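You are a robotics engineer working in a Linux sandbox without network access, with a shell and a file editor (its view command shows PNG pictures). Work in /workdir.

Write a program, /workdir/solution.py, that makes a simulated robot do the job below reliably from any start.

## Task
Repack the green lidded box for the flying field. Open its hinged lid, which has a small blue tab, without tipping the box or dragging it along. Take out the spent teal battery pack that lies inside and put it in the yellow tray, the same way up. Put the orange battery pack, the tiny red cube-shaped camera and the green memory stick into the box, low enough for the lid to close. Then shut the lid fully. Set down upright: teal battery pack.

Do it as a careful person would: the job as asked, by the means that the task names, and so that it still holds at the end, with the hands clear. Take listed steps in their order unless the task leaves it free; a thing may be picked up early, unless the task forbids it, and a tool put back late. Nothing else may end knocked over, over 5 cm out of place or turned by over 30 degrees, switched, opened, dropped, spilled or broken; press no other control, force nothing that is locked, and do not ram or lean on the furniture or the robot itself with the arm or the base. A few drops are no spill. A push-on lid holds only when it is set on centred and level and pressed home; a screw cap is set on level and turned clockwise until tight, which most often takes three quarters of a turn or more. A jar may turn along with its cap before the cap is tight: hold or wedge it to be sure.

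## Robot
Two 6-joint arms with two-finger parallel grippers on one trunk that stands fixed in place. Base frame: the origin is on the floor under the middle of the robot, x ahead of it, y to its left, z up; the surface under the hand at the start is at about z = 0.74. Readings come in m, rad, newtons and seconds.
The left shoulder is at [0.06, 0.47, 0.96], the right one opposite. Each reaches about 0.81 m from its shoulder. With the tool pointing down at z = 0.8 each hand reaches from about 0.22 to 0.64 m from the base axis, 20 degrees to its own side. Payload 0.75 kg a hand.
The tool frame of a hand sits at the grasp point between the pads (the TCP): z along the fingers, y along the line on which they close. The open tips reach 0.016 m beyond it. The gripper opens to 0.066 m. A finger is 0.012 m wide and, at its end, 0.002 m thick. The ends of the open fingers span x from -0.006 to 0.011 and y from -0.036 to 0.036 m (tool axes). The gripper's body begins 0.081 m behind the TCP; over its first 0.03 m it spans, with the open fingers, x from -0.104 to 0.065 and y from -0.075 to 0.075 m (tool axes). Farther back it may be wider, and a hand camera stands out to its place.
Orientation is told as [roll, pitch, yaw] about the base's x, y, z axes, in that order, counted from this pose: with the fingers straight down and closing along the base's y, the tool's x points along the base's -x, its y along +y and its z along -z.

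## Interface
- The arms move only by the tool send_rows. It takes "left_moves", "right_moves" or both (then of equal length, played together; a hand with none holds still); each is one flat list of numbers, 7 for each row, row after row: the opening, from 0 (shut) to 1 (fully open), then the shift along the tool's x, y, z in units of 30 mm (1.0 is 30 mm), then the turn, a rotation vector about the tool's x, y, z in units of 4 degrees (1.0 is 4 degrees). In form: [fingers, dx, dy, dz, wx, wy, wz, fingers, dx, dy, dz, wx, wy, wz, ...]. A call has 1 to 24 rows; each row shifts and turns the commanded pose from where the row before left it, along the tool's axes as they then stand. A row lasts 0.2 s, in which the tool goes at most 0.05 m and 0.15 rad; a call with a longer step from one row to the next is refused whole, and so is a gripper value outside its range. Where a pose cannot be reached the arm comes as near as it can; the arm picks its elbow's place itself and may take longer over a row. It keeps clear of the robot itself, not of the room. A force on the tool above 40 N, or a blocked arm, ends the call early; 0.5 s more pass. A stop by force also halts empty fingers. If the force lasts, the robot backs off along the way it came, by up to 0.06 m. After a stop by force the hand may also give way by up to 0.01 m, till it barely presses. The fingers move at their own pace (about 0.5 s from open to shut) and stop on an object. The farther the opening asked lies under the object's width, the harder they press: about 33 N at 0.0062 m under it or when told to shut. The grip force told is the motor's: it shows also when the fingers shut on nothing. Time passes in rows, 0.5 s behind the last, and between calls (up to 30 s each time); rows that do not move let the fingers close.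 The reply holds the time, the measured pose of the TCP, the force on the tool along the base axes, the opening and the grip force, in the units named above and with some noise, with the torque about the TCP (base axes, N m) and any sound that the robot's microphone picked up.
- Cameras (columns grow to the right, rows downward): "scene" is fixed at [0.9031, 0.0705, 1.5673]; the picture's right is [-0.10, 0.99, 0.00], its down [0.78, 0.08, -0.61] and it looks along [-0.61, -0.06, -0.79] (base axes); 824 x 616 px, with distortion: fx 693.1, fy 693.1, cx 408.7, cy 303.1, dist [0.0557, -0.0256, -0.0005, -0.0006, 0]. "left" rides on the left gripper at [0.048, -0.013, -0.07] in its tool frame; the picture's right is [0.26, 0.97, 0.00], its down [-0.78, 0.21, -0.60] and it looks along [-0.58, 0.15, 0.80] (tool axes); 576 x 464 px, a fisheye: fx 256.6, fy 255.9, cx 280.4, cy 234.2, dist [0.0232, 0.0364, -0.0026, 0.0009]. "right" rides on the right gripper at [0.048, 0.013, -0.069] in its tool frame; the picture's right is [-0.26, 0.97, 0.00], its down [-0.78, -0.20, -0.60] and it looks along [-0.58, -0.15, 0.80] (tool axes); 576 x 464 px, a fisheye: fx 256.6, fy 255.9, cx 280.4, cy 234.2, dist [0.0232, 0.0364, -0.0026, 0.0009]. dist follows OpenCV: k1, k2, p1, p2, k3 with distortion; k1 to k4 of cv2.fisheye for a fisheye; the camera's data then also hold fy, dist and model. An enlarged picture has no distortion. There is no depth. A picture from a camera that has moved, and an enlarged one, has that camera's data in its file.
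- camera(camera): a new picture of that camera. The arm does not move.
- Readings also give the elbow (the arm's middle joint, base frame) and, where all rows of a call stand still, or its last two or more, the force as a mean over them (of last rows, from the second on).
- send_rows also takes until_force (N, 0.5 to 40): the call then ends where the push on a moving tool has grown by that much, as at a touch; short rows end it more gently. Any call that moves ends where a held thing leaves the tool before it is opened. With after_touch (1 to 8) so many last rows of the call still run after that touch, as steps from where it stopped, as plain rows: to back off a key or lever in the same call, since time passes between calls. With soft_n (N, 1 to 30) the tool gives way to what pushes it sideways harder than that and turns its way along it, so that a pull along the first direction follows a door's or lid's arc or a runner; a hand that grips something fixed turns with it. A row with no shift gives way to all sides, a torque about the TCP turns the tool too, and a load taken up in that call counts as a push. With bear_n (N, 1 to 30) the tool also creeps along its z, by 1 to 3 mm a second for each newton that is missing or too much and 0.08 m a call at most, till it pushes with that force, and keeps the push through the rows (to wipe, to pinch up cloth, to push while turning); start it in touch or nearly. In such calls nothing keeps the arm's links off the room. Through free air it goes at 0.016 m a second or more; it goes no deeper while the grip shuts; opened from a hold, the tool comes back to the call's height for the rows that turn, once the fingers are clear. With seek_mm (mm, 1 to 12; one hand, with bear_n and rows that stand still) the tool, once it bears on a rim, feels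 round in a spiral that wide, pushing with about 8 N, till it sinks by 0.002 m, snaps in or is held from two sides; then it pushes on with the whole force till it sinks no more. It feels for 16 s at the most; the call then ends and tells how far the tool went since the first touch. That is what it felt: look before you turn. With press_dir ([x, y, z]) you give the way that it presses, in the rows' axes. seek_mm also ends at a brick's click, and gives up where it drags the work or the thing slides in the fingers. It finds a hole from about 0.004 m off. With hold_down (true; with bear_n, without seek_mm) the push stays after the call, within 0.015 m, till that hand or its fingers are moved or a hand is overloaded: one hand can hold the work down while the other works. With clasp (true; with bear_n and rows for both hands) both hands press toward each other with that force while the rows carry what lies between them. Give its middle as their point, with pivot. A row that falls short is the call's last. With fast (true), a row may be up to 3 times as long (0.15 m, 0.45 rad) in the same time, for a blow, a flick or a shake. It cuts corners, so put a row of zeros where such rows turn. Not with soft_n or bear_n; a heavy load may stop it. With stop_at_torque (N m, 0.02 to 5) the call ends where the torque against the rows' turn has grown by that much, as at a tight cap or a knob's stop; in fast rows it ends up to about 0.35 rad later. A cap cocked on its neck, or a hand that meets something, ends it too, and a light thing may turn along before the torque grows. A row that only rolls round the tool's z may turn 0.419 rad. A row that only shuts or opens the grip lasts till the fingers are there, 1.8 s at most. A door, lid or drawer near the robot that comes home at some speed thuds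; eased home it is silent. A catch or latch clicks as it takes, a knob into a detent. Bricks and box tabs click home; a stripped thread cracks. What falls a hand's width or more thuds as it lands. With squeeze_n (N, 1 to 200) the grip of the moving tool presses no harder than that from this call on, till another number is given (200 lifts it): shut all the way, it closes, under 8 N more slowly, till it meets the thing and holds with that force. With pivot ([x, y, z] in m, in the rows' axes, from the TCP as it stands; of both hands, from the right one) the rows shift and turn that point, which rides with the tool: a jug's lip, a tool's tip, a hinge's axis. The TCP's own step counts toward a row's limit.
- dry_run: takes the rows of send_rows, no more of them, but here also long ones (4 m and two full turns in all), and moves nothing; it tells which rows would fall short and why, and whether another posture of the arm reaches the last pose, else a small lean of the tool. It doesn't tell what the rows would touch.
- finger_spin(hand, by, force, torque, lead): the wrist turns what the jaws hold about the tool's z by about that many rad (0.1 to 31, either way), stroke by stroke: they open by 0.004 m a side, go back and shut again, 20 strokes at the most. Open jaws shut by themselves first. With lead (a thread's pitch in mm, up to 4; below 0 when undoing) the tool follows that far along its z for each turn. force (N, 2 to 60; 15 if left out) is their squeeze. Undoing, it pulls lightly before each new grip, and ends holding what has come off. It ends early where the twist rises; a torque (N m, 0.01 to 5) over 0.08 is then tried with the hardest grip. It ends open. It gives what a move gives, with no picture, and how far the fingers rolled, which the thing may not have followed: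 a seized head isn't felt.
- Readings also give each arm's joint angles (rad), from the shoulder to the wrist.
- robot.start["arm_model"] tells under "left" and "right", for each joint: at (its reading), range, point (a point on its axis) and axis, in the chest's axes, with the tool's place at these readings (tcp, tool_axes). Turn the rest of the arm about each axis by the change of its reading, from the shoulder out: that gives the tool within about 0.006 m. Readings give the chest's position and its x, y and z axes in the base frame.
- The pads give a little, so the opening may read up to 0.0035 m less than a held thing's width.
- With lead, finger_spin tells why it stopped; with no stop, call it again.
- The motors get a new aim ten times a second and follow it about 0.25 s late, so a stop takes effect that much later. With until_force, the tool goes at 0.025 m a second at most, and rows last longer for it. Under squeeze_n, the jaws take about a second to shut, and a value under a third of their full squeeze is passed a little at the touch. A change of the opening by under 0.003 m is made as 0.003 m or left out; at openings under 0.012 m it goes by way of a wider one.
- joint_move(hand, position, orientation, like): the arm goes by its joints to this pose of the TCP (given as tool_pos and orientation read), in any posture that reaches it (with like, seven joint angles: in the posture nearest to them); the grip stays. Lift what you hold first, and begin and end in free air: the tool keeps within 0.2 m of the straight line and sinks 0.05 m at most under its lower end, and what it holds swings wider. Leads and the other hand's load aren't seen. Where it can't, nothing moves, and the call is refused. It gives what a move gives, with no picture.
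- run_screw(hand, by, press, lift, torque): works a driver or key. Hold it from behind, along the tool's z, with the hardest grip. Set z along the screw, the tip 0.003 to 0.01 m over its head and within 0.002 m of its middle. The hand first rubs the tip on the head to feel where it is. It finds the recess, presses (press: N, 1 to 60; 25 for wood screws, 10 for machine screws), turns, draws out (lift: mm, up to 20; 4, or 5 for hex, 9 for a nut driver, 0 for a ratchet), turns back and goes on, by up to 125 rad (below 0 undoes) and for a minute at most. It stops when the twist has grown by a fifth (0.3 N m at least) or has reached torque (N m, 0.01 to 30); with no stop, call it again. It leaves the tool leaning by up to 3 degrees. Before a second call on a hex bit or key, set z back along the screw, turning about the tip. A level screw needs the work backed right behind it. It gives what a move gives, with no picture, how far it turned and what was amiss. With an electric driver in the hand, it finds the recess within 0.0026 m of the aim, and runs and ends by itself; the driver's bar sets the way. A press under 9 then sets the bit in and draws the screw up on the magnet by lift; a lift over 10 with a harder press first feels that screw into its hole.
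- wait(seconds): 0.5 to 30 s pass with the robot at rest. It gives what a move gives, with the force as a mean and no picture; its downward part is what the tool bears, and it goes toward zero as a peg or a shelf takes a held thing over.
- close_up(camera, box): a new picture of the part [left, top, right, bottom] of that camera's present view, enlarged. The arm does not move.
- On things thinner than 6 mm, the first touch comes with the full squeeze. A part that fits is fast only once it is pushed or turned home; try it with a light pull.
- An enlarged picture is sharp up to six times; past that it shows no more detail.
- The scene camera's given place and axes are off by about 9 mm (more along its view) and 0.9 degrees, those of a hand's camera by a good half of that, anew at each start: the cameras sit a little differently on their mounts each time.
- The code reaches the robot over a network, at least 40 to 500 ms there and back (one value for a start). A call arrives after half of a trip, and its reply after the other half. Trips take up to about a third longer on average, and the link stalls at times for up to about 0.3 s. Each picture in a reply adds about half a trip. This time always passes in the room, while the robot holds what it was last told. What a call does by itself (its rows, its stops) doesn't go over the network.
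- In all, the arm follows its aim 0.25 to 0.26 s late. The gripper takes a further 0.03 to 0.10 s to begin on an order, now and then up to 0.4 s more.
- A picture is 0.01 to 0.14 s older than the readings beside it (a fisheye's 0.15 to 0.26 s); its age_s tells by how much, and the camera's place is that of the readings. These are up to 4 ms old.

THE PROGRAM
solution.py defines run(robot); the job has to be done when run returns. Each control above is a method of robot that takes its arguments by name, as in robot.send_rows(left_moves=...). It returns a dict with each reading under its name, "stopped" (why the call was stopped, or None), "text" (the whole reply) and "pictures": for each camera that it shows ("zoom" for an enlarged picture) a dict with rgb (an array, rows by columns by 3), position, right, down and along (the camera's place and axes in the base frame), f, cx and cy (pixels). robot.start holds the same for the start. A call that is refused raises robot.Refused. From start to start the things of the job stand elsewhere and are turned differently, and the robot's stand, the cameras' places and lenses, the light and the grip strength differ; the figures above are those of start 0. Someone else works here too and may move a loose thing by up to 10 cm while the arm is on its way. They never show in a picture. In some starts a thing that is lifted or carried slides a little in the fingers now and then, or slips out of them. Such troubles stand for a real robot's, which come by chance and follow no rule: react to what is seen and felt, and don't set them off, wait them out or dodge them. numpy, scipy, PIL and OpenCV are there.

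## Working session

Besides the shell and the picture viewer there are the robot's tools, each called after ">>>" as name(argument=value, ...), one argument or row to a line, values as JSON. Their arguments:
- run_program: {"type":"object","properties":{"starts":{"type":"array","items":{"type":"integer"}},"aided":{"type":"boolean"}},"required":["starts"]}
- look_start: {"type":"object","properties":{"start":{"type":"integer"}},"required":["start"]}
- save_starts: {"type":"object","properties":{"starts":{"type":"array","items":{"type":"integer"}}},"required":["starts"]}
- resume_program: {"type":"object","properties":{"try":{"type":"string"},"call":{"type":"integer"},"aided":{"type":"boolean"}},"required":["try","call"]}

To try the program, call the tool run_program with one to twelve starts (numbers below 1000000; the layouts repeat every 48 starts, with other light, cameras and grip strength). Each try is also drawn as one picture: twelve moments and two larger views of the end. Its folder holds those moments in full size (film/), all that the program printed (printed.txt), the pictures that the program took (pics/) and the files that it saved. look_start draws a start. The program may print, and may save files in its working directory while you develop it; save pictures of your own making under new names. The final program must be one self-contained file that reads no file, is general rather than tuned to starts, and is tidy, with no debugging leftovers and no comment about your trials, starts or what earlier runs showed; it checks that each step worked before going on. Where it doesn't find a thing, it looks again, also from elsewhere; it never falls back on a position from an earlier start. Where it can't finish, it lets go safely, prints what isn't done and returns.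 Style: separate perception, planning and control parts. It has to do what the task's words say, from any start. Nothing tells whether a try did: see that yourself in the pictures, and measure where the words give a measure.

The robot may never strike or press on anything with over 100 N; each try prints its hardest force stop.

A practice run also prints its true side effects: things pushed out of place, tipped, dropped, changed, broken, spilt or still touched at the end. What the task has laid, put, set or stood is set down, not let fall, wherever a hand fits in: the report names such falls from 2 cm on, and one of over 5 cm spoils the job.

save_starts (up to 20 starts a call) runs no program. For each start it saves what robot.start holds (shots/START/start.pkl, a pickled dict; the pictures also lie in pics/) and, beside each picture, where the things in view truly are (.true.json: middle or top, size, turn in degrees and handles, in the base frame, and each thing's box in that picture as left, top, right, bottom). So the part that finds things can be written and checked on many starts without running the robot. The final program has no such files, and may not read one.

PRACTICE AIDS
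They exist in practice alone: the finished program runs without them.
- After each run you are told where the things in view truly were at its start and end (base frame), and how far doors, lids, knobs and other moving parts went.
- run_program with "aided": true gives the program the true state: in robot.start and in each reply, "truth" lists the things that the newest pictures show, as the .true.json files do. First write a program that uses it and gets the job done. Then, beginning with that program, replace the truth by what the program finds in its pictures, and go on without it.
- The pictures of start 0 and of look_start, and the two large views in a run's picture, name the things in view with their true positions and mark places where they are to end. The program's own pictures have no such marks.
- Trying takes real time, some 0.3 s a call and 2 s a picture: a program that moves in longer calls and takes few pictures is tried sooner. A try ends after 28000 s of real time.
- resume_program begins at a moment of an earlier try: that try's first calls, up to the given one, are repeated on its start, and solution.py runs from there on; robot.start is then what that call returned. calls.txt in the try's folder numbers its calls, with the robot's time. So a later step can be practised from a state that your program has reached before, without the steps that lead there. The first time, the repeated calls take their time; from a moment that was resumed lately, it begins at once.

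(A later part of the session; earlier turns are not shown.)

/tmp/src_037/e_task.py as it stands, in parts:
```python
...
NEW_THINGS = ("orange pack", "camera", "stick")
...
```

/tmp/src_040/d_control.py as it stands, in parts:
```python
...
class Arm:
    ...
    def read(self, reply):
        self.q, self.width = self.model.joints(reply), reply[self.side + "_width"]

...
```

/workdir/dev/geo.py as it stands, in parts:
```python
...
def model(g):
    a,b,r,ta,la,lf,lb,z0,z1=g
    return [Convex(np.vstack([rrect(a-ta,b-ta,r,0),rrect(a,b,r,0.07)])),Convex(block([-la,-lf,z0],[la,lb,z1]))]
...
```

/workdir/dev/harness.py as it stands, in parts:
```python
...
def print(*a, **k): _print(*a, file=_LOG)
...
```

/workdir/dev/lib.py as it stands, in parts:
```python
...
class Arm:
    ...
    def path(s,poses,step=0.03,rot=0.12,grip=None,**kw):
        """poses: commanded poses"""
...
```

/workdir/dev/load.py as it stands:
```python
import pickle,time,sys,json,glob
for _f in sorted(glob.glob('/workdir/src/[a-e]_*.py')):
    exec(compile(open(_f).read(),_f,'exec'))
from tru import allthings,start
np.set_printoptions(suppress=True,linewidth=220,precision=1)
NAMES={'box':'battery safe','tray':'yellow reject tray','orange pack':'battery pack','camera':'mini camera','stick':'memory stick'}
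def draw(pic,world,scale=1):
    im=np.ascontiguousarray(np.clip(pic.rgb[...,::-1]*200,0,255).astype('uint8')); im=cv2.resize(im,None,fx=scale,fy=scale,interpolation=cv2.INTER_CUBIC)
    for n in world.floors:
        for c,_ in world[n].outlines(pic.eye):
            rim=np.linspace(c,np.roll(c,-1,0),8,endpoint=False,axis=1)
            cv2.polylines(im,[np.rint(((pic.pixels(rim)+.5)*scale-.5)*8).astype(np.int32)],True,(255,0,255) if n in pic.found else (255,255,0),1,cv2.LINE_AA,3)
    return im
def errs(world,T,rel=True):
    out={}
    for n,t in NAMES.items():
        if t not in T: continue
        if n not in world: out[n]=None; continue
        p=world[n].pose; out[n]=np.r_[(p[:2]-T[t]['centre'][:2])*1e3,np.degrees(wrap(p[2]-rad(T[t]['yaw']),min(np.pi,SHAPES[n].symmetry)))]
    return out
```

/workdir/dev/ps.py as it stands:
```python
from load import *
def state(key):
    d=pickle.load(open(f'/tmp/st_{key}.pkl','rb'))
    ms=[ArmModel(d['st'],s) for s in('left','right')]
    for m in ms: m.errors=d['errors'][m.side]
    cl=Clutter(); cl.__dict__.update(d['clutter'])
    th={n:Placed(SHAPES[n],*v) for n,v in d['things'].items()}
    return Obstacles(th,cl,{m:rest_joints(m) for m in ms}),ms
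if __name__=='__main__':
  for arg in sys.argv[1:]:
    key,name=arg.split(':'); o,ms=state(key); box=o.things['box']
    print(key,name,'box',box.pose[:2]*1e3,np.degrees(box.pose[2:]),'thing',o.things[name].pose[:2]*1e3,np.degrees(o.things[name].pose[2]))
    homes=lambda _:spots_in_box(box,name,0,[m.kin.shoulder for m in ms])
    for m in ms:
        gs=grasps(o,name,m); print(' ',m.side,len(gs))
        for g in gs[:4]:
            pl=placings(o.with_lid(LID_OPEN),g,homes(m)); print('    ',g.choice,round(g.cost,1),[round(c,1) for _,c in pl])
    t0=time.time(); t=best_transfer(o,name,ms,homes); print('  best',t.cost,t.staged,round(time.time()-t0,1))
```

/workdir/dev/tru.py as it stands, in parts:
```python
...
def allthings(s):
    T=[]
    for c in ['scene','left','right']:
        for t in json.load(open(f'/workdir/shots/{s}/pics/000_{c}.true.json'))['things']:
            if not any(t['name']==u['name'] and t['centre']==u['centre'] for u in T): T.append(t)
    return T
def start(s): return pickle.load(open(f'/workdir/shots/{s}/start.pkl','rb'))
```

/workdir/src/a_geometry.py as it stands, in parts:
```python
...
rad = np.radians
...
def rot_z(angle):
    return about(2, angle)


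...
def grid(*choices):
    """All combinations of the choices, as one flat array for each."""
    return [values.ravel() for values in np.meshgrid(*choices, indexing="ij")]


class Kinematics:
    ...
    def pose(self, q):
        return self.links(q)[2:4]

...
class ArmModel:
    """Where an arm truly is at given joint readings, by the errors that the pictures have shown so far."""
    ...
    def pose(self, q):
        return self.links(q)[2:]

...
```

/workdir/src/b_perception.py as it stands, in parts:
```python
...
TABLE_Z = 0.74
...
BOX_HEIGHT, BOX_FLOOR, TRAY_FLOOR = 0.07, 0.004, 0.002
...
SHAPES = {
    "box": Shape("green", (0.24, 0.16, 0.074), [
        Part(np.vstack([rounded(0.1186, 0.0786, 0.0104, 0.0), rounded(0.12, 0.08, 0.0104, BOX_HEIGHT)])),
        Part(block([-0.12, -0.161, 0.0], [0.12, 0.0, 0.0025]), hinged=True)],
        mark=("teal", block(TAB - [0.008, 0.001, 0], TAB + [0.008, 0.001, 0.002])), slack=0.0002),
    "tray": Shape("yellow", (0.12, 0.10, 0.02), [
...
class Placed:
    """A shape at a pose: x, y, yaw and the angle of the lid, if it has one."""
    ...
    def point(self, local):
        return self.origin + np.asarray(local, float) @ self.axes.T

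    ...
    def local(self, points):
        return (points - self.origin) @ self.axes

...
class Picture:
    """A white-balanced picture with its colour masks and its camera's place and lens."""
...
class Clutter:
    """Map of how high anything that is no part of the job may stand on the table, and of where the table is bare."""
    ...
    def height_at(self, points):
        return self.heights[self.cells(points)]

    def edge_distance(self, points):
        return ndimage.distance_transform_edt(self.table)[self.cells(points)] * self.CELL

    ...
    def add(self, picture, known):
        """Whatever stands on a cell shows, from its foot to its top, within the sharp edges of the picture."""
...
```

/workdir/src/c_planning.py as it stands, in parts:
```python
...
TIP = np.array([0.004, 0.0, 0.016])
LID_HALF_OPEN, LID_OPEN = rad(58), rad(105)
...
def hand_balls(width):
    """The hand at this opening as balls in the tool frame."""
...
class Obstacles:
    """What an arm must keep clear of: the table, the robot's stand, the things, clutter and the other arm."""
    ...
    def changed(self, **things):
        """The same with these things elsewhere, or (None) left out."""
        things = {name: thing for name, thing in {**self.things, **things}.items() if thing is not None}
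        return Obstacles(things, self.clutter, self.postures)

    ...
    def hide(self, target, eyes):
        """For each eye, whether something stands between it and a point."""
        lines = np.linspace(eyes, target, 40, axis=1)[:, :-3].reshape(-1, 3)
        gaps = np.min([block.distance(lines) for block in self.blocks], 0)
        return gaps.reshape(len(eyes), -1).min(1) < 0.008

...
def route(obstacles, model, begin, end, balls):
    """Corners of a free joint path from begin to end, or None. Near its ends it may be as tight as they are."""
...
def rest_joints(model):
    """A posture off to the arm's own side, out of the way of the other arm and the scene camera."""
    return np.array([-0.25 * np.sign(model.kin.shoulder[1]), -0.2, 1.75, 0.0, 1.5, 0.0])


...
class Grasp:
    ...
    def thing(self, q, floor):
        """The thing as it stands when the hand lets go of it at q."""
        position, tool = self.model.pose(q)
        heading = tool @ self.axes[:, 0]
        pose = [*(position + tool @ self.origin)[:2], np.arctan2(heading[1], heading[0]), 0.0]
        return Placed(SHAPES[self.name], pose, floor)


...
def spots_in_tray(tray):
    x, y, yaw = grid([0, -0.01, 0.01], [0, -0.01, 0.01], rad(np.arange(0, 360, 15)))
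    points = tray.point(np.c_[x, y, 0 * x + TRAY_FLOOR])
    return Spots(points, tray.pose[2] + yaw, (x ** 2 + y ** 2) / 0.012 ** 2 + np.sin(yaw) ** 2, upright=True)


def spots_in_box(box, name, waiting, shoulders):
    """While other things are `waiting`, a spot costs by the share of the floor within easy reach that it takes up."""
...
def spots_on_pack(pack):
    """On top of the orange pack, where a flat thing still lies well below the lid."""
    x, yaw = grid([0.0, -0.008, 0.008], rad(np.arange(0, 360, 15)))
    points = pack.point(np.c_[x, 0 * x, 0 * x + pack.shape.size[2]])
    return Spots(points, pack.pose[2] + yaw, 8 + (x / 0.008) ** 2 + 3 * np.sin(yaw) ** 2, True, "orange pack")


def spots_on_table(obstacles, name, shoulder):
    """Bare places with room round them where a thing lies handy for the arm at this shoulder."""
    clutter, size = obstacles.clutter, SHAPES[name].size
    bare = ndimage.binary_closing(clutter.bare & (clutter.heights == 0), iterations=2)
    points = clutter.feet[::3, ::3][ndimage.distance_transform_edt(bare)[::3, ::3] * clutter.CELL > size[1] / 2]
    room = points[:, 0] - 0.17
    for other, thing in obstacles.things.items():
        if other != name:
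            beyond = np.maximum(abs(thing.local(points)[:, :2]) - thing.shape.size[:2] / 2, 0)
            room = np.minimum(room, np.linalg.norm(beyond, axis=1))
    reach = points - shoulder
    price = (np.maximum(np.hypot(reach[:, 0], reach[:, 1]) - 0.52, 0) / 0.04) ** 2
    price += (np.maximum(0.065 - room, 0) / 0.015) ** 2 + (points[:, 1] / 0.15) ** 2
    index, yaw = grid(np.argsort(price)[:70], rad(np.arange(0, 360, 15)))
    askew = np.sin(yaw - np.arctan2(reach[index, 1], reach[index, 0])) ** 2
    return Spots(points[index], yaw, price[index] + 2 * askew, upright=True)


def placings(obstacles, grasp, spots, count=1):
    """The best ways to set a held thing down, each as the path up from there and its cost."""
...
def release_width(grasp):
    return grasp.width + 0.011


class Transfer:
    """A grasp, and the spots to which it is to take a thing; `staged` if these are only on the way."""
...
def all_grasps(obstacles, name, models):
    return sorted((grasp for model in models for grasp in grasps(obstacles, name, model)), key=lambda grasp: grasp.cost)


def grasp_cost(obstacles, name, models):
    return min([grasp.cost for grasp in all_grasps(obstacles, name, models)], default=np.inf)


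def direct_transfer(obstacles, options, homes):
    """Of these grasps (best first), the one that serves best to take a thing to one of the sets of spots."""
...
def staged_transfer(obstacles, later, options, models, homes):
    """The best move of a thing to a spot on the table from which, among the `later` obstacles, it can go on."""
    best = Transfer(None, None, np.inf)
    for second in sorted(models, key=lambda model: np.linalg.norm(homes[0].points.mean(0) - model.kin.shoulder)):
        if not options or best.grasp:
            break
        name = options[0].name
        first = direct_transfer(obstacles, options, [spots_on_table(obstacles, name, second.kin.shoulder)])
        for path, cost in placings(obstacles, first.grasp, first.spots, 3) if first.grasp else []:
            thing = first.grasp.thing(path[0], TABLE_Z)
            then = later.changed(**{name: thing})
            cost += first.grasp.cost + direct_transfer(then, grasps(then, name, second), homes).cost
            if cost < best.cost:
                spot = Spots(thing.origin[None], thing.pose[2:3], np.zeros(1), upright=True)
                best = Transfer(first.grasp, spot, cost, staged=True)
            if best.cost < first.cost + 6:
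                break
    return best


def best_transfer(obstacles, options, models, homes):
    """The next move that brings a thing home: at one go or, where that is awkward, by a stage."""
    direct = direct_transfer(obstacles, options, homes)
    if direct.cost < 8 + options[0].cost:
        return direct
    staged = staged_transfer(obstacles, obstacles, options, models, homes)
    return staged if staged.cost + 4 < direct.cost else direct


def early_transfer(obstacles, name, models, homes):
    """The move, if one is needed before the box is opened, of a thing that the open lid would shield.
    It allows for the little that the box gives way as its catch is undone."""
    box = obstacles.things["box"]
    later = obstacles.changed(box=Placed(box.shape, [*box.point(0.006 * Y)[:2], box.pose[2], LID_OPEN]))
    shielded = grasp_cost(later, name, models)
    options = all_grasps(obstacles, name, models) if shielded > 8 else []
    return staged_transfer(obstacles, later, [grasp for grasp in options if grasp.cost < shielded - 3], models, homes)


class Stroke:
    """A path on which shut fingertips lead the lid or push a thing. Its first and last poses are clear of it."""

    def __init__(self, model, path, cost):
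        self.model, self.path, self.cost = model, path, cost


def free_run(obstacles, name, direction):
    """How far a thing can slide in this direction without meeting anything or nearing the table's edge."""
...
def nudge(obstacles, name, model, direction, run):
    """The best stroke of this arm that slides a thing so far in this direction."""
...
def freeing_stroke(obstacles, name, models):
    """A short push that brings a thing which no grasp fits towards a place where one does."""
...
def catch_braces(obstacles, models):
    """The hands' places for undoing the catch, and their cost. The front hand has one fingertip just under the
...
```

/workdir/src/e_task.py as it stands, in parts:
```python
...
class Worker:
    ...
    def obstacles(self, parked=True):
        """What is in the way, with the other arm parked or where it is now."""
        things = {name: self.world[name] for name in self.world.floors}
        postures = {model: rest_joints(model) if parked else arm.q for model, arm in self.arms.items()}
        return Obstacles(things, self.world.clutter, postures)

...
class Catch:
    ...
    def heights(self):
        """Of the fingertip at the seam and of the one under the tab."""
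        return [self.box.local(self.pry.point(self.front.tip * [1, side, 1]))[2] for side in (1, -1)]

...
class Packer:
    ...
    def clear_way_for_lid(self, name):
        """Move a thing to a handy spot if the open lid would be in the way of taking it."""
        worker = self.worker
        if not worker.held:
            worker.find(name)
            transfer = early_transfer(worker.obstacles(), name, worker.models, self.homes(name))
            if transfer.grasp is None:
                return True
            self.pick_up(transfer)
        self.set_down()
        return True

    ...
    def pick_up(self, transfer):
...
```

```bash
cd /workdir/dev && cat plan48.py; cat tru.py; cat rp.py | head -70; cat ../src/a_geometry.py | sed -n 1,214p
```

```text
from tru import *
import cv2
W=260;H=250;S=330
tiles=[]
for s in range(48):
    im=np.full((H,W,3),235,np.uint8)
    def px(p): return (int(W*0.55-p[1]*S*0.95),int(H-(p[0]-0.1)*S))
    for t in allthings(s):
        if 'size' not in t: continue
        a,b=t['size'][:2]; y=np.radians(t['yaw']); c=np.array(t['centre'][:2]); R=np.array([[np.cos(y),-np.sin(y)],[np.sin(y),np.cos(y)]])
        P=np.array([px(c+R@[i*a/2,j*b/2]) for i,j in[(1,1),(1,-1),(-1,-1),(-1,1)]])
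        col={'battery safe':(60,160,60),'yellow reject tray':(0,200,230),'battery pack':(0,110,250),'mini camera':(0,0,220),'memory stick':(0,90,0)}.get(t['name'],(110,110,110))
        cv2.fillPoly(im,[P],col)
    cv2.putText(im,str(s),(4,16),0,.6,(0,0,0),1); im[:,0]=0; im[0]=0
    tiles.append(im[:215])
cv2.imwrite('../v/a.png',np.vstack([np.hstack(tiles[i:i+8]) for i in range(0,48,8)]))
import numpy as np,pickle,json
def allthings(s):
    T=[]
    for c in ['scene','left','right']:
        for t in json.load(open(f'/workdir/shots/{s}/pics/000_{c}.true.json'))['things']:
            if not any(t['name']==u['name'] and t['centre']==u['centre'] for u in T): T.append(t)
    return T
def start(s): return pickle.load(open(f'/workdir/shots/{s}/start.pkl','rb'))
# replay perception: rp.py RUN [calls to draw...]   (env Q=1: only large errors)
from load import *
import os,types
NM={'box':'battery safe','tray':'yellow reject tray','orange pack':'orange','teal pack':'teal','camera':'mini camera','stick':'memory stick'}
def replay(run,show=(),quiet=False,hook=None):
    st,ev=pickle.load(open(glob.glob(f'/workdir/runs/{run}'+('' if run.endswith('/') else '*/')+'events.pkl')[0],'rb'))
    M={k:ArmModel(st,k) for k in('left','right')}; w=World(list(M.values())); ims=[]
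    def c(x):
        if isinstance(x,str) and x in M: return M[x]
        if isinstance(x,dict) and 'held' in x: return types.SimpleNamespace(name=x['held'],model=M[x['side']],corners=x['corners'],origin=x['origin'],axes=x['axes'])
        return x
    for name,a,k,T,call in ev:
        a=[c(x) for x in a]; k={n:c(x) for n,x in k.items()}
        if hook: hook(w,name,a,k,call)
        if name=='disturb' and k: a,k=[k['lid']],{}
        if name=='seam_height': name='below_seam'
        out=getattr(w,name)(*a,**k)
        if name!='observe': continue
        s=''; bad=False
        b=w['box'].pose[:2]-T['battery safe']['centre'][:2] if 'box' in w and 'battery safe' in T else np.zeros(2)
        for n in out.found:
            if n=='seam': s+=' seam'; continue
            p=w[n].pose; t=T.get(NM[n])
            if t is None: s+=' %s?'%n[:3]; continue
            cc=np.array(t['centre'][:2]); y=rad(t['yaw'])
            if n=='camera': y-=np.pi/2; cc=cc-0.0055*np.array([np.cos(y),np.sin(y)])
            e=(p[:2]-cc-(b if n!='box' else 0))*1e3; ey=np.degrees(wrap(p[2]-y,2*np.pi if n in('box','camera') else np.pi))
            s+=' %s(%.0f,%.0f,%.0f)'%(n[:3],*e,ey); bad|=np.hypot(*e)>(15 if n=='box' else 10) or abs(ey)>5
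            if n=='box':
                L=T.get('battery safe lid',{}).get('now',-1); s+='lid%.1f/%.1f'%(np.degrees(p[3]),L); bad|=abs(np.degrees(p[3])-L)>(1 if L<5 else 4)
        if bad and call>0 or not quiet or call in show: print(run,call,a[1].side if len(a)>1 and a[1] else 'scene',s)
        if call in show:
            im=draw(out,w); im[~out.usable]=im[~out.usable]//2+np.uint8([60,0,0]); ims.append(cv2.resize(im,(int(im.shape[1]*464/im.shape[0]),464),interpolation=cv2.INTER_AREA))
        if show and call>=max(show): break
    if ims:
        rows=[np.hstack(ims[i:i+3]) for i in range(0,len(ims),3)]; W=max(r.shape[1] for r in rows)
        cv2.imwrite('/workdir/v/a.png',np.vstack([np.pad(r,((0,0),(0,W-r.shape[1]),(0,0))) for r in rows]))
    return w
if __name__=='__main__':
    replay(sys.argv[1],[int(a) for a in sys.argv[2:]],quiet=bool(os.environ.get('Q')) or len(sys.argv)>2)
import copy
import functools

import cv2
import numpy as np
from scipy import ndimage
from scipy.spatial.transform import Rotation

# ----------------------------------------------------------------------------
# Geometry
# ----------------------------------------------------------------------------

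X, Y, Z = np.eye(3)
DOWN = np.diag([-1.0, 1.0, -1.0])
rad = np.radians


def unit(v):
    v = np.asarray(v, float)
    return v / (np.linalg.norm(v, axis=-1, keepdims=True) + 1e-12)


def turn(vector):
    """Rotation matrix of a rotation vector."""
    return Rotation.from_rotvec(np.asarray(vector, float)).as_matrix()


def turn_vector(matrix):
    return Rotation.from_matrix(matrix).as_rotvec()


def about(axis, angle):
    """Rotation matrices about the base axis number `axis`, for any array of angles."""
    angle = np.asarray(angle, float)
    i, j = (axis + 1) % 3, (axis + 2) % 3
    m = np.zeros(angle.shape + (3, 3))
    m[..., axis, axis] = 1.0
    m[..., i, i] = m[..., j, j] = np.cos(angle)
    m[..., j, i] = np.sin(angle)
    m[..., i, j] = -m[..., j, i]
    return m


def rot_x(angle):
    return about(0, angle)


def rot_y(angle):
    return about(1, angle)


def rot_z(angle):
    return about(2, angle)


def wrap(angle, period=2 * np.pi):
    return (angle + period / 2) % period - period / 2


def frame(z_axis, y_hint):
    """Tool axes with the given z and a y as near to the hint as can be."""
    z = unit(z_axis)
    y = unit(y_hint - z * (z @ y_hint))
    return np.column_stack([np.cross(y, z), y, z])


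def block(low, high):
    """The corners of an upright block."""
    return np.array([[x, y, z] for x in (low[0], high[0]) for y in (low[1], high[1]) for z in (low[2], high[2])])


def rounded(half_x, half_y, radius, z):
    """The corners of a level rectangle with rounded corners."""
    return np.array([[sx * (half_x - radius * (1 - np.cos(a))), sy * (half_y - radius * (1 - np.sin(a))), z]
                     for sx in (-1, 1) for sy in (-1, 1) for a in np.linspace(0, np.pi / 2, 4)])


def grid(*choices):
    """All combinations of the choices, as one flat array for each."""
    return [values.ravel() for values in np.meshgrid(*choices, indexing="ij")]


class Kinematics:
    """Nominal model of one arm. Joints: waist, shoulder, elbow, forearm roll, wrist pitch, wrist roll."""

    REAL = [0, 1, 3, 4, 5, 6]

    def __init__(self, start, side):
        model = start["arm_model"][side]
        mirror = np.sign(model["axis"][0][2])
        self.signs = np.array([mirror, 1, 1, mirror, 1, mirror])
        shoulder, elbow, wrist = (np.array(model["point"][i]) for i in (1, 3, 5))
        self.shoulder = shoulder + start["chest position"]
        self.upper = np.linalg.norm(elbow - shoulder)
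        self.fore = np.linalg.norm(wrist - elbow)
        self.hand = np.linalg.norm(np.array(model["tcp"]) - wrist)
        heading = rot_z(mirror * model["at"][0]) @ X
        self.crook = np.arctan2((elbow - shoulder) @ heading, (elbow - shoulder)[2]) - model["at"][1]
        self.low, self.high = np.array(model["range"], float)[self.REAL].T

    def from_reading(self, angles):
        return np.array(angles)[self.REAL] * self.signs

    def to_reading(self, q):
        return [float(v) for v in np.insert(q * self.signs, 2, 0.0)]

    def links(self, q):
        """Elbow, wrist, TCP, tool axes and joint axes, for any array of joint vectors."""
        q = np.asarray(q, float)
        waist = rot_z(q[..., 0])
        elbow = self.shoulder + self.upper * (waist @ rot_y(q[..., 1] + self.crook))[..., 2]
        fore = waist @ rot_y(q[..., 1] + q[..., 2]) @ rot_z(q[..., 3])
        wrist = elbow + self.fore * fore[..., 2]
        tool = fore @ rot_y(q[..., 4]) @ rot_z(q[..., 5])
        axes = np.stack([waist[..., 2], waist[..., 1], waist[..., 1], fore[..., 2], fore[..., 1], tool[..., 2]], -2)
        return elbow, wrist, wrist + self.hand * tool[..., 2], tool, axes

    def pose(self, q):
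        return self.links(q)[2:4]

    def jacobian(self, q):
        elbow, wrist, tcp, _, axes = self.links(q)
        pivots = np.array([self.shoulder, self.shoulder, elbow, wrist, wrist, wrist])
        return np.vstack([np.cross(axes, tcp - pivots).T, axes.T])

    def weight(self, q):
        """Rough torque (N m) of the arm's own weight about each joint."""
        elbow, wrist, _, tool, axes = self.links(q)
        hand = wrist + 0.08 * tool[..., 2] - 0.01 * tool[..., 0]
        masses = [(1, 0.8, (self.shoulder + elbow) / 2), (2, 0.8, (elbow + wrist) / 2), (5, 0.9, hand)]
        pivots = [self.shoulder, self.shoulder, elbow, wrist, wrist, wrist]
        torque = np.zeros(np.shape(q))
        for i in range(1, 6):
            lever = sum(mass * (centre - pivots[i]) for last, mass, centre in masses if last >= i)
            torque[..., i] = 9.8 * (lever[..., 0] * axes[..., i, 1] - lever[..., 1] * axes[..., i, 0])
        return torque

    def solve(self, position, tool):
        """Elbow-up, wrist-down joint vectors for any array of poses; NaN where out of reach."""
        reach = position - self.hand * tool[..., 2] - self.shoulder
        cosine = ((reach ** 2).sum(-1) - self.upper ** 2 - self.fore ** 2) / (2 * self.upper * self.fore)
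        bend = np.arccos(np.where(abs(cosine) <= 1, cosine, np.nan))
        waist = np.arctan2(reach[..., 1], reach[..., 0])
        lift = np.arctan2(np.hypot(reach[..., 0], reach[..., 1]), reach[..., 2])
        lift = lift - np.arctan2(self.fore * np.sin(bend), self.upper + self.fore * cosine)
        m = np.swapaxes(rot_z(waist) @ rot_y(lift + bend), -1, -2) @ tool
        return np.stack([waist, lift - self.crook, bend + self.crook, np.arctan2(m[..., 1, 2], m[..., 0, 2]),
                         np.arccos(np.clip(m[..., 2, 2], -1, 1)), np.arctan2(m[..., 2, 1], -m[..., 2, 0])], -1)


class ArmModel:
    """Where an arm truly is at given joint readings, by the errors that the pictures have shown so far."""

    OFFSET, FLEX, BASE, CAMERA = slice(0, 6), slice(6, 12), slice(12, 15), slice(15, 21)
    SPREAD = np.r_[[0.04] * 6, [0.006] * 6, [0.003] * 3, [0.0045] * 3, [0.007] * 3]

    def __init__(self, start, side):
        self.side, self.kin = side, Kinematics(start, side)
        self.errors = np.zeros(len(self.SPREAD))

    def joints(self, reply):
        """The joint readings, sharpened by the steadier reading of the tool's pose."""
        q = self.kin.from_reading(reply[self.side + "_joint angles"])
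        position, tool = self.kin.pose(q)
        told = Rotation.from_euler("xyz", reply[self.side + "_orientation"]).as_matrix() @ DOWN
        miss = np.r_[reply[self.side + "_tool_pos"] - position, turn_vector(told @ tool.T)]
        jac = self.kin.jacobian(q)
        return q + jac.T @ np.linalg.solve(jac @ jac.T + np.diag([0.01] * 3 + [0.1] * 3), miss)

    def bend(self, q):
        return self.errors[self.OFFSET] + self.errors[self.FLEX] * self.kin.weight(q)

    def links(self, q):
        """Elbow, wrist, TCP and tool axes, for any array of joint readings."""
        elbow, wrist, tcp, tool, _ = self.kin.links(q + self.bend(q))
        base = self.errors[self.BASE]
        return elbow + base, wrist + base, tcp + base, tool

    def pose(self, q):
        return self.links(q)[2:]

    def solve(self, position, tool):
        """Joint readings at which the tool has these poses; NaN where the arm cannot take one."""
        q = self.kin.solve(position - self.errors[self.BASE], tool)
        q = q - self.bend(q)
        within = np.all((q > self.kin.low + 0.04) & (q < self.kin.high - 0.04), -1) & (q[..., 4] > 0.15)
        return np.where(within[..., None], q, np.nan)

    def through(self, positions, tools):
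        """Joint path through a run of poses, or None if the arm cannot follow them smoothly."""
        path = self.solve(positions, tools)
        return path if np.isfinite(path).all() and np.all(abs(np.diff(path, axis=0)) < 0.7) else None

    def line(self, q, position, tool=None, step=0.02):
        """Joint path from q on which the tool goes straight to a pose, or None if the arm cannot follow."""
        begin, axes = self.pose(q)
        swing = np.zeros(3) if tool is None else turn_vector(tool @ axes.T)
        count = int(max(np.linalg.norm(position - begin), 0.2 * np.linalg.norm(swing)) / step - 1e-6) + 1
        shares = np.arange(1, count + 1)[:, None] / count
        path = self.through(begin + shares * (position - begin), turn(shares * swing) @ axes)
        return path if path is not None and np.all(abs(path[0] - q) < 0.7) else None

    def steer(self, q, tip, shift, roll, weights):
        """Joints at which the wrist has rolled and a point of the tool is shifted, as nearly as the weights ask.
        The shoulder and the elbow, whose friction is great, stay as they are."""
        light, change = [0, 3, 4], np.r_[np.zeros(5), roll]
        position, tool = self.pose(q)
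        target = position + tool @ tip + shift
        for _ in range(4):
            (position, tool), jac = self.pose(q + change), self.kin.jacobian(q + change)[:, light]
            slopes = weights @ (jac[:3] + np.cross(jac[3:].T, tool @ tip).T)
            miss = weights @ (target - position - tool @ tip) + slopes @ change[light]
            change[light] = np.linalg.solve(slopes.T @ slopes + 5e-4 * np.eye(3), slopes.T @ miss)
        return q + change
```

```bash
cd /workdir && export OMP_NUM_THREADS=1 && python - <<'E'
p='src/c_planning.py'; s=open(p).read()
s=s.replace("""    price += (np.maximum(0.065 - room, 0) / 0.015) ** 2 + (points[:, 1] / 0.15) ** 2
""","""    price += (np.maximum(0.065 - room, 0) / 0.015) ** 2 + (points[:, 1] / 0.15) ** 2
    price += 8 * obstacles.hide(shoulder, points + 0.11 * Z)
""")
s=s.replace("""[spots_on_table(obstacles, name, second.kin.shoulder)])""","""[spots_on_table(later, name, second.kin.shoulder)])""")
old=s[s.index("def best_transfer("):s.index("class Stroke:")]
new='''def best_transfer(obstacles, options, models, homes):
    """The next move that brings a thing home: at one go or, where that is awkward, by a stage.
    Failing both, a thing that can only be taken awkwardly goes where it can be taken better."""
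    best = direct_transfer(obstacles, options, homes)
    if options and best.cost > 8 + options[0].cost:
        staged = staged_transfer(obstacles, obstacles, options, models, homes)
        best = staged if staged.cost + 4 < best.cost else best
    if options and best.grasp is None and options[0].cost > 3:
        aside = direct_transfer(obstacles, options, [spots_on_table(obstacles, options[0].name, options[0].model.kin.shoulder)])
        best = Transfer(aside.grasp, aside.spots, aside.cost + 30, staged=True)
    return best


def early_transfer(obstacles, name, models, homes):
    """The move before the box is opened, if it is worth it, of a thing that the open lid would shield.
    It allows for the little that the box gives way as its catch is undone."""
    box = obstacles.things["box"]
    later = obstacles.changed(box=Placed(box.shape, [*box.point(0.006 * Y)[:2], box.pose[2], LID_OPEN]))
    shielded = best_transfer(later, all_grasps(later, name, models), models, homes).cost
    early = staged_transfer(obstacles, later, all_grasps(obstacles, name, models) if shielded > 12 else [], models, homes)
    return early if early.cost < shielded - 3 else None


'''
s=s.replace(old,new)
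open(p,'w').write(s)
p='src/e_task.py'; s=open(p).read()
s=s.replace("""            if transfer.grasp is None:
                return True
            self.pick_up(transfer)""","""            if transfer is None:
                return True
            self.pick_up(transfer)""")
open(p,'w').write(s)
E
cd dev && cat > teal.py <<'E'
import glob,pickle,re
out={}
for f in sorted(glob.glob('/workdir/runs/0[34]*/events.pkl')):
    s=int(re.search(r'start(\d+)',f)[1])%48
    if s in out: continue
    try: st,ev=pickle.load(open(f,'rb'))
    except Exception: continue
    for e in ev:
        T=e[3]
        if 'teal' in T and 'battery safe' in T:
            out[s]=(T['teal']['centre'][0]-T['battery safe']['centre'][0],T['teal']['centre'][1]-T['battery safe']['centre'][1],T['teal']['yaw']); break
pickle.dump(out,open('/tmp/teal.pkl','wb')); print(len(out),{k:[round(x,3) for x in v] for k,v in out.items()})
E
python teal.py
cat > sim.py <<'E'
# paper runs: sim.py mode seed layouts...   mode: plain | move | slip
from load import *
mode,seed=sys.argv[1],int(sys.argv[2]); TEAL=pickle.load(open('/tmp/teal.pkl','rb'))
def setup(s,r):
    st=start(s); ms=[ArmModel(st,k) for k in('left','right')]; T=allthings(s); th={}; cl=Clutter()
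    pic=Picture(st['pictures']['scene']); cl.add(pic,[]); cl.heights[:]=0; cl.bare=cl.table.copy(); tall=np.zeros_like(cl.heights)
    for t in T:
        n={v:k for k,v in NAMES.items()}.get(t['name'])
        if 'size' not in t: continue
        c=np.array(t['centre'][:2]); y=rad(t['yaw'])
        if n=='camera': y-=np.pi/2; c=c-0.0055*np.array([np.cos(y),np.sin(y)])
        if n: th[n]=Placed(SHAPES[n],[*(c+r.normal(0,0.002,2)),y+r.normal(0,0.01),0])
        else:
            m=np.linalg.norm(cl.feet[...,:2]-c,axis=2)<max(t['size'][:2])/2+0.008; tall[m]=np.maximum(tall[m],t['size'][2]+0.02)
    cl.heights=np.maximum(tall,ndimage.grey_dilation(tall*(tall>0.05),structure=cl.BERTH)); cl.bare&=cl.heights==0
    return ms,th,cl
def free(th,cl,name,p):
    x,y=SHAPES[name].size[:2]/2*[0.85,1]; pts=p.point(np.column_stack(grid(np.linspace(-x,x,5),[-y,0,y],[0])))
    if cl.height_at(pts).max()>0 or cl.edge_distance(pts).min()<0.006 or pts[:,0].min()<0.185: return False
    return not any(n!=name and t.floor==TABLE_Z and np.all(abs(t.local(pts)[:,:2])<t.shape.size[:2]/2+MARGIN,1).any() for n,t in th.items())
MARGIN=0.003 if mode=='slip' else 0.01
def one(s):
    r=np.random.default_rng(seed*100+s); ms,th,cl=setup(s,r); log=[]; O=lambda:Obstacles(dict(th),cl,{m:rest_joints(m) for m in ms})
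    if len(th)<5: return 'missing '+str(list(th)),True
    sh=[m.kin.shoulder for m in ms]; home=lambda n:n in th and (th[n].floor==TABLE_Z+TRAY_FLOOR if n=='teal pack' else th[n].floor>=TABLE_Z+BOX_FLOOR)
    def homes(n):
        if n=='teal pack': return [spots_in_tray(th['tray'])]
        h=[spots_in_box(th['box'],n,sum(o!=n and not home(o) for o in NEW_THINGS),sh)]
        return h+[spots_on_pack(th['orange pack'])] if n=='stick' and home('orange pack') else h
    def do(t,n):
        for sp in ([t.spots] if t.staged else homes(n),):
            f=[(c,p,k.floor) for k in sp for p,c in placings(O(),t.grasp,k)]
        c,p,fl=min(f,key=lambda x:x[0]); old=th[n]; new=t.grasp.thing(p[0],fl)
        rt=[route(O().changed(**{n:None}) if 0 else O(),t.grasp.model,rest_joints(t.grasp.model),t.grasp.path[-1],hand_balls(t.grasp.opening)),route(O().changed(**{n:None}),t.grasp.model,t.grasp.path[-1],p[-1],t.grasp.balls)]
        th[n]=new; rt.append(route(O(),t.grasp.model,p[-1],rest_joints(t.grasp.model),hand_balls(release_width(t.grasp))))
        log.append('%s:%s%.1f/%.1f%s%s'%(n[:3],t.grasp.model.side[0].upper(),t.grasp.cost,t.cost,'S'*t.staged,''.join('!route%d'%i for i,x in enumerate(rt) if x is None)))
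        if n==victim and mode=='slip' and not done:
            for _ in range(200):
                a=r.uniform(0,1); xy=old.origin[:2]*(1-a)+new.origin[:2]*a+r.normal(0,0.025,2); p=Placed(SHAPES[n],[*xy,r.uniform(0,6.28),0])
                if free(th,cl,n,p): th[n]=p; done.append(1); log.append('SLIP(%.0f,%.0f,%.0f)'%(*xy*1e3,np.degrees(p.pose[2]))); break
    victim=r.choice(['teal pack',*NEW_THINGS] if mode=='slip' else NEW_THINGS); done=[]
    for n in NEW_THINGS:
        t=early_transfer(O(),n,ms,homes(n))
        if t: do(t,n)
    c=catch_braces(O(),ms)[2]; log.append('catch%.1f'%c)
    b=th['box']; th['box']=b=Placed(b.shape,b.pose+[r.uniform(-.009,0),r.uniform(.001,.007),rad(r.uniform(1.5,4)),LID_OPEN+rad(r.uniform(-1,3))])
    x,y,a=TEAL.get(s,(0,0,0)); th['teal pack']=Placed(SHAPES['teal pack'],[b.pose[0]+x,b.pose[1]+y,rad(a),0],TABLE_Z+BOX_FLOOR)
    for n in ('teal pack',*NEW_THINGS):
        if mode=='move' and n==victim:
            for _ in range(200):
                d=rot_z(r.uniform(0,6.28))@X*r.uniform(.03,.1); p=Placed(SHAPES[n],th[n].pose+[*d[:2],r.normal(0,.4),0])
                if free(th,cl,n,p): th[n]=p; log.append('MOVE %s(%.0f,%.0f,%.0f)'%(n[:3],*p.pose[:2]*1e3,np.degrees(p.pose[2]))); break
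        for k in range(7):
            if home(n): break
            o=O(); opts=all_grasps(o,n,ms); t=best_transfer(o,opts,ms,homes(n))
            if t.grasp: do(t,n); continue
            st=freeing_stroke(o,n,ms) if not opts else None
            if st is None or st.path is None: break
            p,tl=st.model.pose(st.path); tip=p+tl@TIP; low=tip[tip[:,2]<tip[:,2].min()+0.001]; d=low[-1]-low[0]; d*=1-0.012/np.linalg.norm(d)
            th[n]=Placed(th[n].shape,th[n].pose+[*d[:2],r.normal(0,.15),0],th[n].floor); log.append('nudge%.1f'%st.cost)
        if not home(n):
            pickle.dump(dict(st={k:v for k,v in start(s).items() if k!='pictures'},errors={m.side:m.errors for m in ms},things={k:(t.pose,t.floor) for k,t in th.items()},clutter={**cl.__dict__,'bounds':[]}),open(f'/tmp/st_{mode}{seed}_{s}.pkl','wb'))
            return ' '.join(log)+' FAIL '+n+(' nograsp' if not opts else ' notransfer'),False
    return ' '.join(log),True
for s in map(int,sys.argv[3:]):
    t0=time.time(); l,ok=one(s); print(mode,seed,s,l,'%.0fs'%(time.time()-t0),flush=True)
E
(python sim.py plain 0 3 $(seq 0 2 46) > /tmp/s0.txt 2>&1 &  python sim.py plain 0 $(seq 1 2 47) > /tmp/s1.txt 2>&1 &) ; sleep 240; cat /tmp/s0.txt /tmp/s1.txt
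```

```text
46 {13: [0.0, 0.0, -1.0], 1: [0.0, 0.0, 1.0], 17: [0.0, 0.0, 0.0], 2: [0.0, 0.0, 0.0], 24: [0.0, 0.0, 0.0], 25: [0.0, 0.0, 1.0], 3: [0.0, 0.0, -1.0], 37: [0.0, 0.0, 0.0], 4: [0.0, 0.0, 0.0], 5: [0.0, 0.0, 0.0], 10: [0.0, 0.0, 1.0], 8: [0.0, 0.0, 0.0], 9: [0.0, 0.0, 0.0], 39: [0.0, 0.0, 0.0], 44: [0.0, 0.0, 0.0], 16: [0.0, 0.0, 0.0], 28: [0.004, 0.0, 7.0], 0: [0.0, 0.001, 2.0], 6: [0.0, 0.0, 4.0], 11: [0.0, 0.0, 3.0], 12: [0.0, 0.0, 2.0], 14: [0.0, 0.0, 2.0], 15: [0.0, 0.0, 2.0], 18: [0.0, 0.0, 3.0], 7: [0.0, 0.0, 4.0], 21: [0.0, 0.0, 2.0], 22: [0.0, 0.0, 2.0], 23: [0.0, 0.0, 2.0], 26: [0.0, 0.001, 2.0], 27: [0.0, 0.0, 3.0], 29: [0.0, 0.0, 0.0], 30: [0.0, 0.0, 1.0], 31: [0.0, 0.0, 3.0], 32: [0.0, 0.0, 3.0], 33: [0.0, 0.0, 2.0], 34: [0.0, 0.0, 3.0], 35: [0.0, 0.0, 3.0], 36: [0.0, 0.0, 3.0], 38: [0.0, 0.0, 2.0], 40: [0.0, 0.001, 1.0], 41: [0.0, -0.001, 3.0], 42: [0.0, 0.0, 2.0], 43: [0.0, 0.0, 2.0], 45: [0.0, 0.0, 2.0], 46: [0.0, 0.0, 2.0], 47: [-0.001, 0.0, 2.0]}
plain 0 3 sti:R9.6/14.6S catch0.2 tea:R0.1/0.2 FAIL orange pack nograsp 3s
plain 0 0 catch0.0 tea:R5.6/6.0 ora:L1.5/17.0 cam:L3.4/14.9 sti:L2.0/14.7 28s
plain 0 2 catch0.0 tea:R5.5/6.0 ora:R2.8/10.3 cam:L0.0/8.2 sti:R4.4/8.8 28s
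plain 0 4 catch0.0 tea:R5.4/5.9 ora:R1.5/9.9 cam:L1.9/10.7 sti:L6.5/17.8 32s
plain 0 6 catch0.0 tea:R2.7/3.2 ora:R0.7/8.7 cam:L0.6/7.1 sti:R1.0/3.9 25s
plain 0 8 catch0.0 tea:R2.1/2.8 ora:R1.0/7.0 cam:R0.8/5.1 sti:R0.2/1.4 12s
plain 0 10 catch0.3 tea:R3.0/3.3 ora:R1.1/8.2 cam:L0.0/6.9S cam:R0.6/6.8 sti:R0.1/6.1 24s
plain 0 12 catch0.0 tea:R2.1/2.2 ora:R0.6/7.7 cam:L0.9/10.5 sti:R0.9/3.3 15s
plain 0 14 catch0.0 tea:R1.2/1.5 ora:R0.1/8.5 cam:L1.9/9.3S cam:R0.5/4.1 sti:R4.1/5.3 23s
plain 0 16 catch0.3 tea:R3.9/4.7 ora:R1.7/9.9 cam:R0.6/6.4 sti:R0.1/3.5 18s
plain 0 18 catch0.0 tea:L0.3/2.2S tea:R0.0/0.1 ora:L0.6/2.8 cam:L0.9/2.6 sti:L2.5/3.7 6s
plain 0 20 catch0.0 tea:R0.3/0.3 ora:R0.6/5.0 cam:R2.7/4.3 sti:L0.6/1.2S sti:R0.3/0.5 10s
plain 0 1 catch0.0 tea:L0.1/1.6S tea:R0.0/0.1 ora:L2.3/5.3 cam:L1.9/4.0 sti:L0.8/1.0 8s
plain 0 3 sti:R9.6/14.6S catch0.2 tea:R0.1/0.2 FAIL orange pack nograsp 3s
plain 0 5 catch0.0 tea:R0.6/0.7 ora:R1.1/5.8 cam:L0.1/2.9S cam:R0.6/2.5 sti:R0.3/2.0 9s
plain 0 7 catch0.0 tea:R3.0/3.1 ora:R1.0/8.5 cam:L0.9/7.5 sti:R4.6/7.6 16s
plain 0 9 catch0.0 tea:L2.4/4.3 ora:L9.1/11.1 cam:L2.2/3.6 sti:L0.7/1.1 6s
plain 0 11 catch0.0 tea:R2.0/2.2 ora:R1.7/8.2 cam:R1.9/6.6 sti:R0.6/2.7 21s
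plain 0 13 catch0.0 tea:R1.3/1.4 ora:R1.6/6.6 cam:R2.7/7.4 sti:R0.7/2.0 10s
plain 0 15 catch0.0 tea:R0.2/0.3 ora:R2.5/7.4 FAIL camera notransfer 7s
plain 0 17 catch0.7 tea:R5.1/5.4 ora:R1.0/10.8 cam:R0.5/8.4 sti:R2.0/12.4 26s
plain 0 19 catch0.0 tea:R1.2/1.4 ora:R1.0/6.2 cam:R0.6/3.7 sti:R11.3/12.1 13s
plain 0 21 catch0.0 tea:R1.2/1.4 ora:R2.2/7.1 cam:L0.0/4.9S cam:R0.1/4.1 sti:R3.3/5.4 12s
plain 0 23 catch0.0 tea:R7.2/7.8 ora:R3.5/12.8 cam:L0.1/14.9 sti:R1.0/13.4 31s
plain 0 25 catch0.6 tea:R6.2/6.3 ora:R1.0/10.5 cam:R1.4/10.4 sti:R5.1/16.1 30s
plain 0 27 catch0.0 tea:R5.1/5.3 ora:R2.3/10.4 cam:L1.5/13.5 sti:R5.5/11.9 33s
```

```bash
cd /workdir/dev && export OMP_NUM_THREADS=1 && python t.py plain0_15:camera | cut -c1-400; cat > t2.py <<'E'
from ps import *
key,name=sys.argv[1].split(':')
o,ms=state(key); th=o.things[name]; box=o.things['box']
for n,t in o.things.items(): print(n,t.pose[:2]*1e3,np.degrees(t.pose[2:]),t.floor)
print('edge',o.clutter.edge_distance(th.origin))
for a in rad(np.arange(0,360,15)):
    d=th.axes@rot_z(a)@X; fr=free_run(o,name,d)
    if fr>=0.03: print(round(np.degrees(a)),round(np.degrees(np.arctan2(d[1],d[0]))),int(fr*1e3),[(int(run*1e3),[round(float(nudge(o,name,m,d,min(run,.06)).cost),1) for m in ms],round(float(grasp_cost(o.changed(**{name:Placed(th.shape,th.pose+np.r_[run*d,0],th.floor)}),name,ms)),1)) for run in np.arange(0.03,fr+.001,.03)])
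E
python t2.py "plain0_3:orange pack"; sleep 100; cat /tmp/s0.txt /tmp/s1.txt | sort -k3 -n | tail -26
```

```text
tray [ 344.1 -252.9] [129.2   0. ] 0.74
orange pack [361.6 -61.4] [-88.   0.] 0.744
box [420.9 -41.3] [  2.  107.6] 0.74
camera [363.3  83. ] [-269.3    0. ] 0.74
stick [266.4  38.4] [19.2  0. ] 0.74
teal pack [ 344.1 -252.9] [-50.8   0. ] 0.742
  left 4
     [ 0 30  0  0  0  0] 0.8 [] [[np.float64(1.2)], []]
     [ 0 40 -8  0  0  0] 1.6 [] [[np.float64(1.6)], []]
     [180  50   0   0   0   0] 1.8 [] [[np.float64(1.5)], []]
     [ 0 50  8 12  0  1] 7.9 [] [[], []]
  right 0
left [[238.0, -37.0], [328.0, 113.0], [373.0, 113.0], [268.0, 113.0], [343.0, 128.0], [268.0, 128.0], [448.0, 128.0], [223.0, -37.0], [418.0, 143.0], [328.0, 143.0], [328.0, 98.0], [373.0, 158.0]] [2.3 1.8 1.7 2.1 1.9 2.2 1.6 2.7 1.8 2.1 2.3 2.1]
1.9768497072593685 left
[[238.0, -37.0], [343.0, 98.0], [358.0, 98.0], [373.0, 98.0], [388.0, 98.0], [358.0, 113.0], [328.0, 113.0], [433.0, 113.0], [418.0, 113.0], [403.0, 113.0], [388.0, 113.0], [238.0, 113.0], [373.0, 113.0], [253.0, 113.0], [343.0, 113.0], [403.0, 98.0], [418.0, 98.0], [448.0, 113.0], [268.0, 113.0], [433.0, 98.0], [313.0, 113.0], [238.0, 98.0], [283.0, 128.0], [418.0, 128.0], [343.0, 128.0], [328.0,
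    [342.5  97.5] 90.0 1.2 [np.float64(0.5), np.float64(0.6), np.float64(1.9)] inf
    [387.5  97.5] 105.00000000000003 1.3 [np.float64(0.9), np.float64(1.2), np.float64(2.2)] inf
    [327.5 112.5] 90.0 1.3 [np.float64(0.2), np.float64(0.6), np.float64(1.0)] inf
    [417.5  97.5] 105.00000000000001 1.3 [np.float64(0.8), np.float64(1.4), np.float64(2.0)] inf
    [372.5 112.5] 105.00000000000003 1.4 [np.float64(0.3), np.float64(1.0), np.float64(1.3)] inf
    [312.5 127.5] 90.00000000000003 1.5 [np.float64(0.1), np.float64(0.3), np.float64(0.6)] inf
right [[238.0, -52.0], [238.0, -127.0], [238.0, -157.0], [253.0, -37.0], [253.0, -142.0], [463.0, -187.0], [223.0, -157.0], [448.0, -202.0], [223.0, -172.0], [463.0, -217.0], [223.0, -187.0], [523.0, -232.0]] [1.8 2.3 2.6 3.  2.9 2.2 3.4 2.5 3.6 2.7 3.8 2.8]
inf None
[[238.0, -52.0], [238.0, -67.0], [238.0, -37.0], [238.0, -82.0], [238.0, -97.0], [238.0, -112.0], [238.0, -127.0], [223.0, -37.0], [223.0, -52.0], [223.0, -67.0], [238.0, -142.0], [223.0, -82.0], [238.0, -157.0], [223.0, -97.0], [253.0, -157.0], [223.0, -112.0], [253.0, -52.0], [253.0, -67.0], [253.0, -37.0], [238.0, -172.0], [253.0, -82.0], [253.0, -97.0], [223.0, -127.0], [253.0, -172.0], [253.0
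tray [ 274.1 -258.1] [-77.8   0. ] 0.74
orange pack [214.9 -82.9] [99.9  0. ] 0.74
box [369.5 -45.6] [  2.7 105.2] 0.74
camera [208.6  98. ] [-270.2    0. ] 0.74
stick [ 492.5 -202.5] [-150.    0.] 0.74
teal pack [ 274.1 -258.1] [-77.8   0. ] 0.742
edge 0.02
165 -95 50 [(30, [inf, inf], inf)]
180 -80 85 [(30, [inf, 10.1], inf), (60, [inf, inf], 3.7)]
195 -65 40 [(30, [inf, inf], inf)]
345 85 80 [(30, [inf, 5.3], inf), (60, [inf, 10.2], inf)]
plain 0 21 catch0.0 tea:R1.2/1.4 ora:R2.2/7.1 cam:L0.0/4.9S cam:R0.1/4.1 sti:R3.3/5.4 12s
plain 0 22 catch0.4 tea:R5.6/5.7 ora:L0.6/11.2 cam:L0.1/7.0 sti:L6.0/15.6 38s
plain 0 23 catch0.0 tea:R7.2/7.8 ora:R3.5/12.8 cam:L0.1/14.9 sti:R1.0/13.4 31s
plain 0 24 sti:L7.1/15.6S catch1.2 tea:R1.7/2.0 ora:R1.9/9.1 cam:R1.8/6.1 sti:R0.0/1.7 17s
plain 0 25 catch0.6 tea:R6.2/6.3 ora:R1.0/10.5 cam:R1.4/10.4 sti:R5.1/16.1 30s
plain 0 26 sti:L0.2/9.2S catch0.0 tea:R1.5/1.7 ora:R1.5/8.2 cam:L0.1/5.2S cam:R0.1/4.4 sti:R0.2/2.6 22s
plain 0 27 catch0.0 tea:R5.1/5.3 ora:R2.3/10.4 cam:L1.5/13.5 sti:R5.5/11.9 33s
plain 0 28 catch1.9 tea:R1.8/1.9 ora:R1.2/8.6 cam:R1.6/7.1 sti:R0.7/4.7 12s
plain 0 29 catch0.0 tea:R1.3/1.5 ora:R2.6/7.8 cam:L1.8/8.6S cam:R0.1/3.7 sti:R0.6/2.4 17s
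plain 0 30 catch0.0 tea:L1.1/1.9S tea:R0.0/0.0 ora:L1.0/6.0 cam:L0.8/5.4 sti:L0.2/3.0 8s
plain 0 31 catch0.4 tea:R0.6/1.2 ora:R1.0/5.9 cam:R0.6/3.9 sti:R0.2/1.0 8s
plain 0 32 catch0.1 tea:R0.3/0.4 ora:R0.1/6.8 cam:R2.3/5.3 sti:R3.3/5.9 5s
plain 0 33 catch0.0 tea:R0.7/0.7 ora:R0.6/7.2 cam:L1.0/9.0 sti:R3.6/4.9 14s
plain 0 34 catch0.0 tea:R0.3/0.5 ora:R1.7/6.7 cam:R2.3/5.6 sti:R0.1/1.4 6s
plain 0 35 catch0.0 tea:R3.5/4.0 ora:R1.0/8.9 cam:R4.4/9.3 sti:L0.0/7.1 24s
plain 0 36 catch0.9 tea:L0.2/4.9S tea:R3.5/3.5 ora:L0.5/3.6 cam:L0.8/3.1 sti:L1.4/1.7 5s
plain 0 37 catch0.5 tea:R4.7/5.0 ora:R1.0/10.2 cam:R3.0/12.7 sti:R2.2/12.4 21s
plain 0 38 catch0.0 tea:R0.2/0.7 ora:R0.0/5.5 cam:L0.1/5.0S cam:R0.4/2.6 sti:R0.0/3.2 6s
plain 0 39 catch4.5 tea:L5.1/8.1 ora:L4.3/6.6 cam:L0.1/2.2 sti:L0.7/2.1 5s
plain 0 40 catch0.0 tea:R0.0/0.0 ora:R3.8/7.7 cam:R1.6/2.4 sti:R6.5/6.6 4s
plain 0 41 catch0.0 tea:R1.8/2.1 ora:R2.8/8.9 cam:L0.0/6.0S cam:R0.2/5.0 sti:R0.8/2.9 14s
plain 0 42 catch0.0 tea:R0.1/0.1 ora:R0.0/4.6 cam:L0.0/3.4S cam:R0.1/2.3 sti:R0.0/2.1 4s
plain 0 43 catch0.0 tea:R0.0/0.0 ora:R2.1/6.1 cam:R9.8/11.2 sti:R8.1/8.1 4s
plain 0 44 catch1.5 tea:R0.1/0.3 ora:R0.0/4.2 cam:R0.4/2.4 sti:R0.1/1.0 4s
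plain 0 45 cam:L1.6/9.0S catch0.0 tea:R0.7/0.9 ora:R0.1/7.3 cam:R0.1/2.9 sti:R0.8/3.6 7s
plain 0 47 catch0.0 tea:R0.2/0.5 ora:R0.0/5.0 cam:L0.2/4.3S cam:R0.9/2.7 sti:R1.4/3.1 6sTraceback (most recent call last):
  File "/workdir/dev/t.py", line 15, in <module>
    for path,c in placings(o,first.grasp,sp,6):
                  ~~~~~~~~^^^^^^^^^^^^^^^^^^^^
  File "/workdir/src/c_planning.py", line 367, in placings
    model, others, size = grasp.model, obstacles.changed(**{grasp.name: None}), SHAPES[grasp.name].size
                          ^^^^^^^^^^^
AttributeError: 'NoneType' object has no attribute 'model'
```

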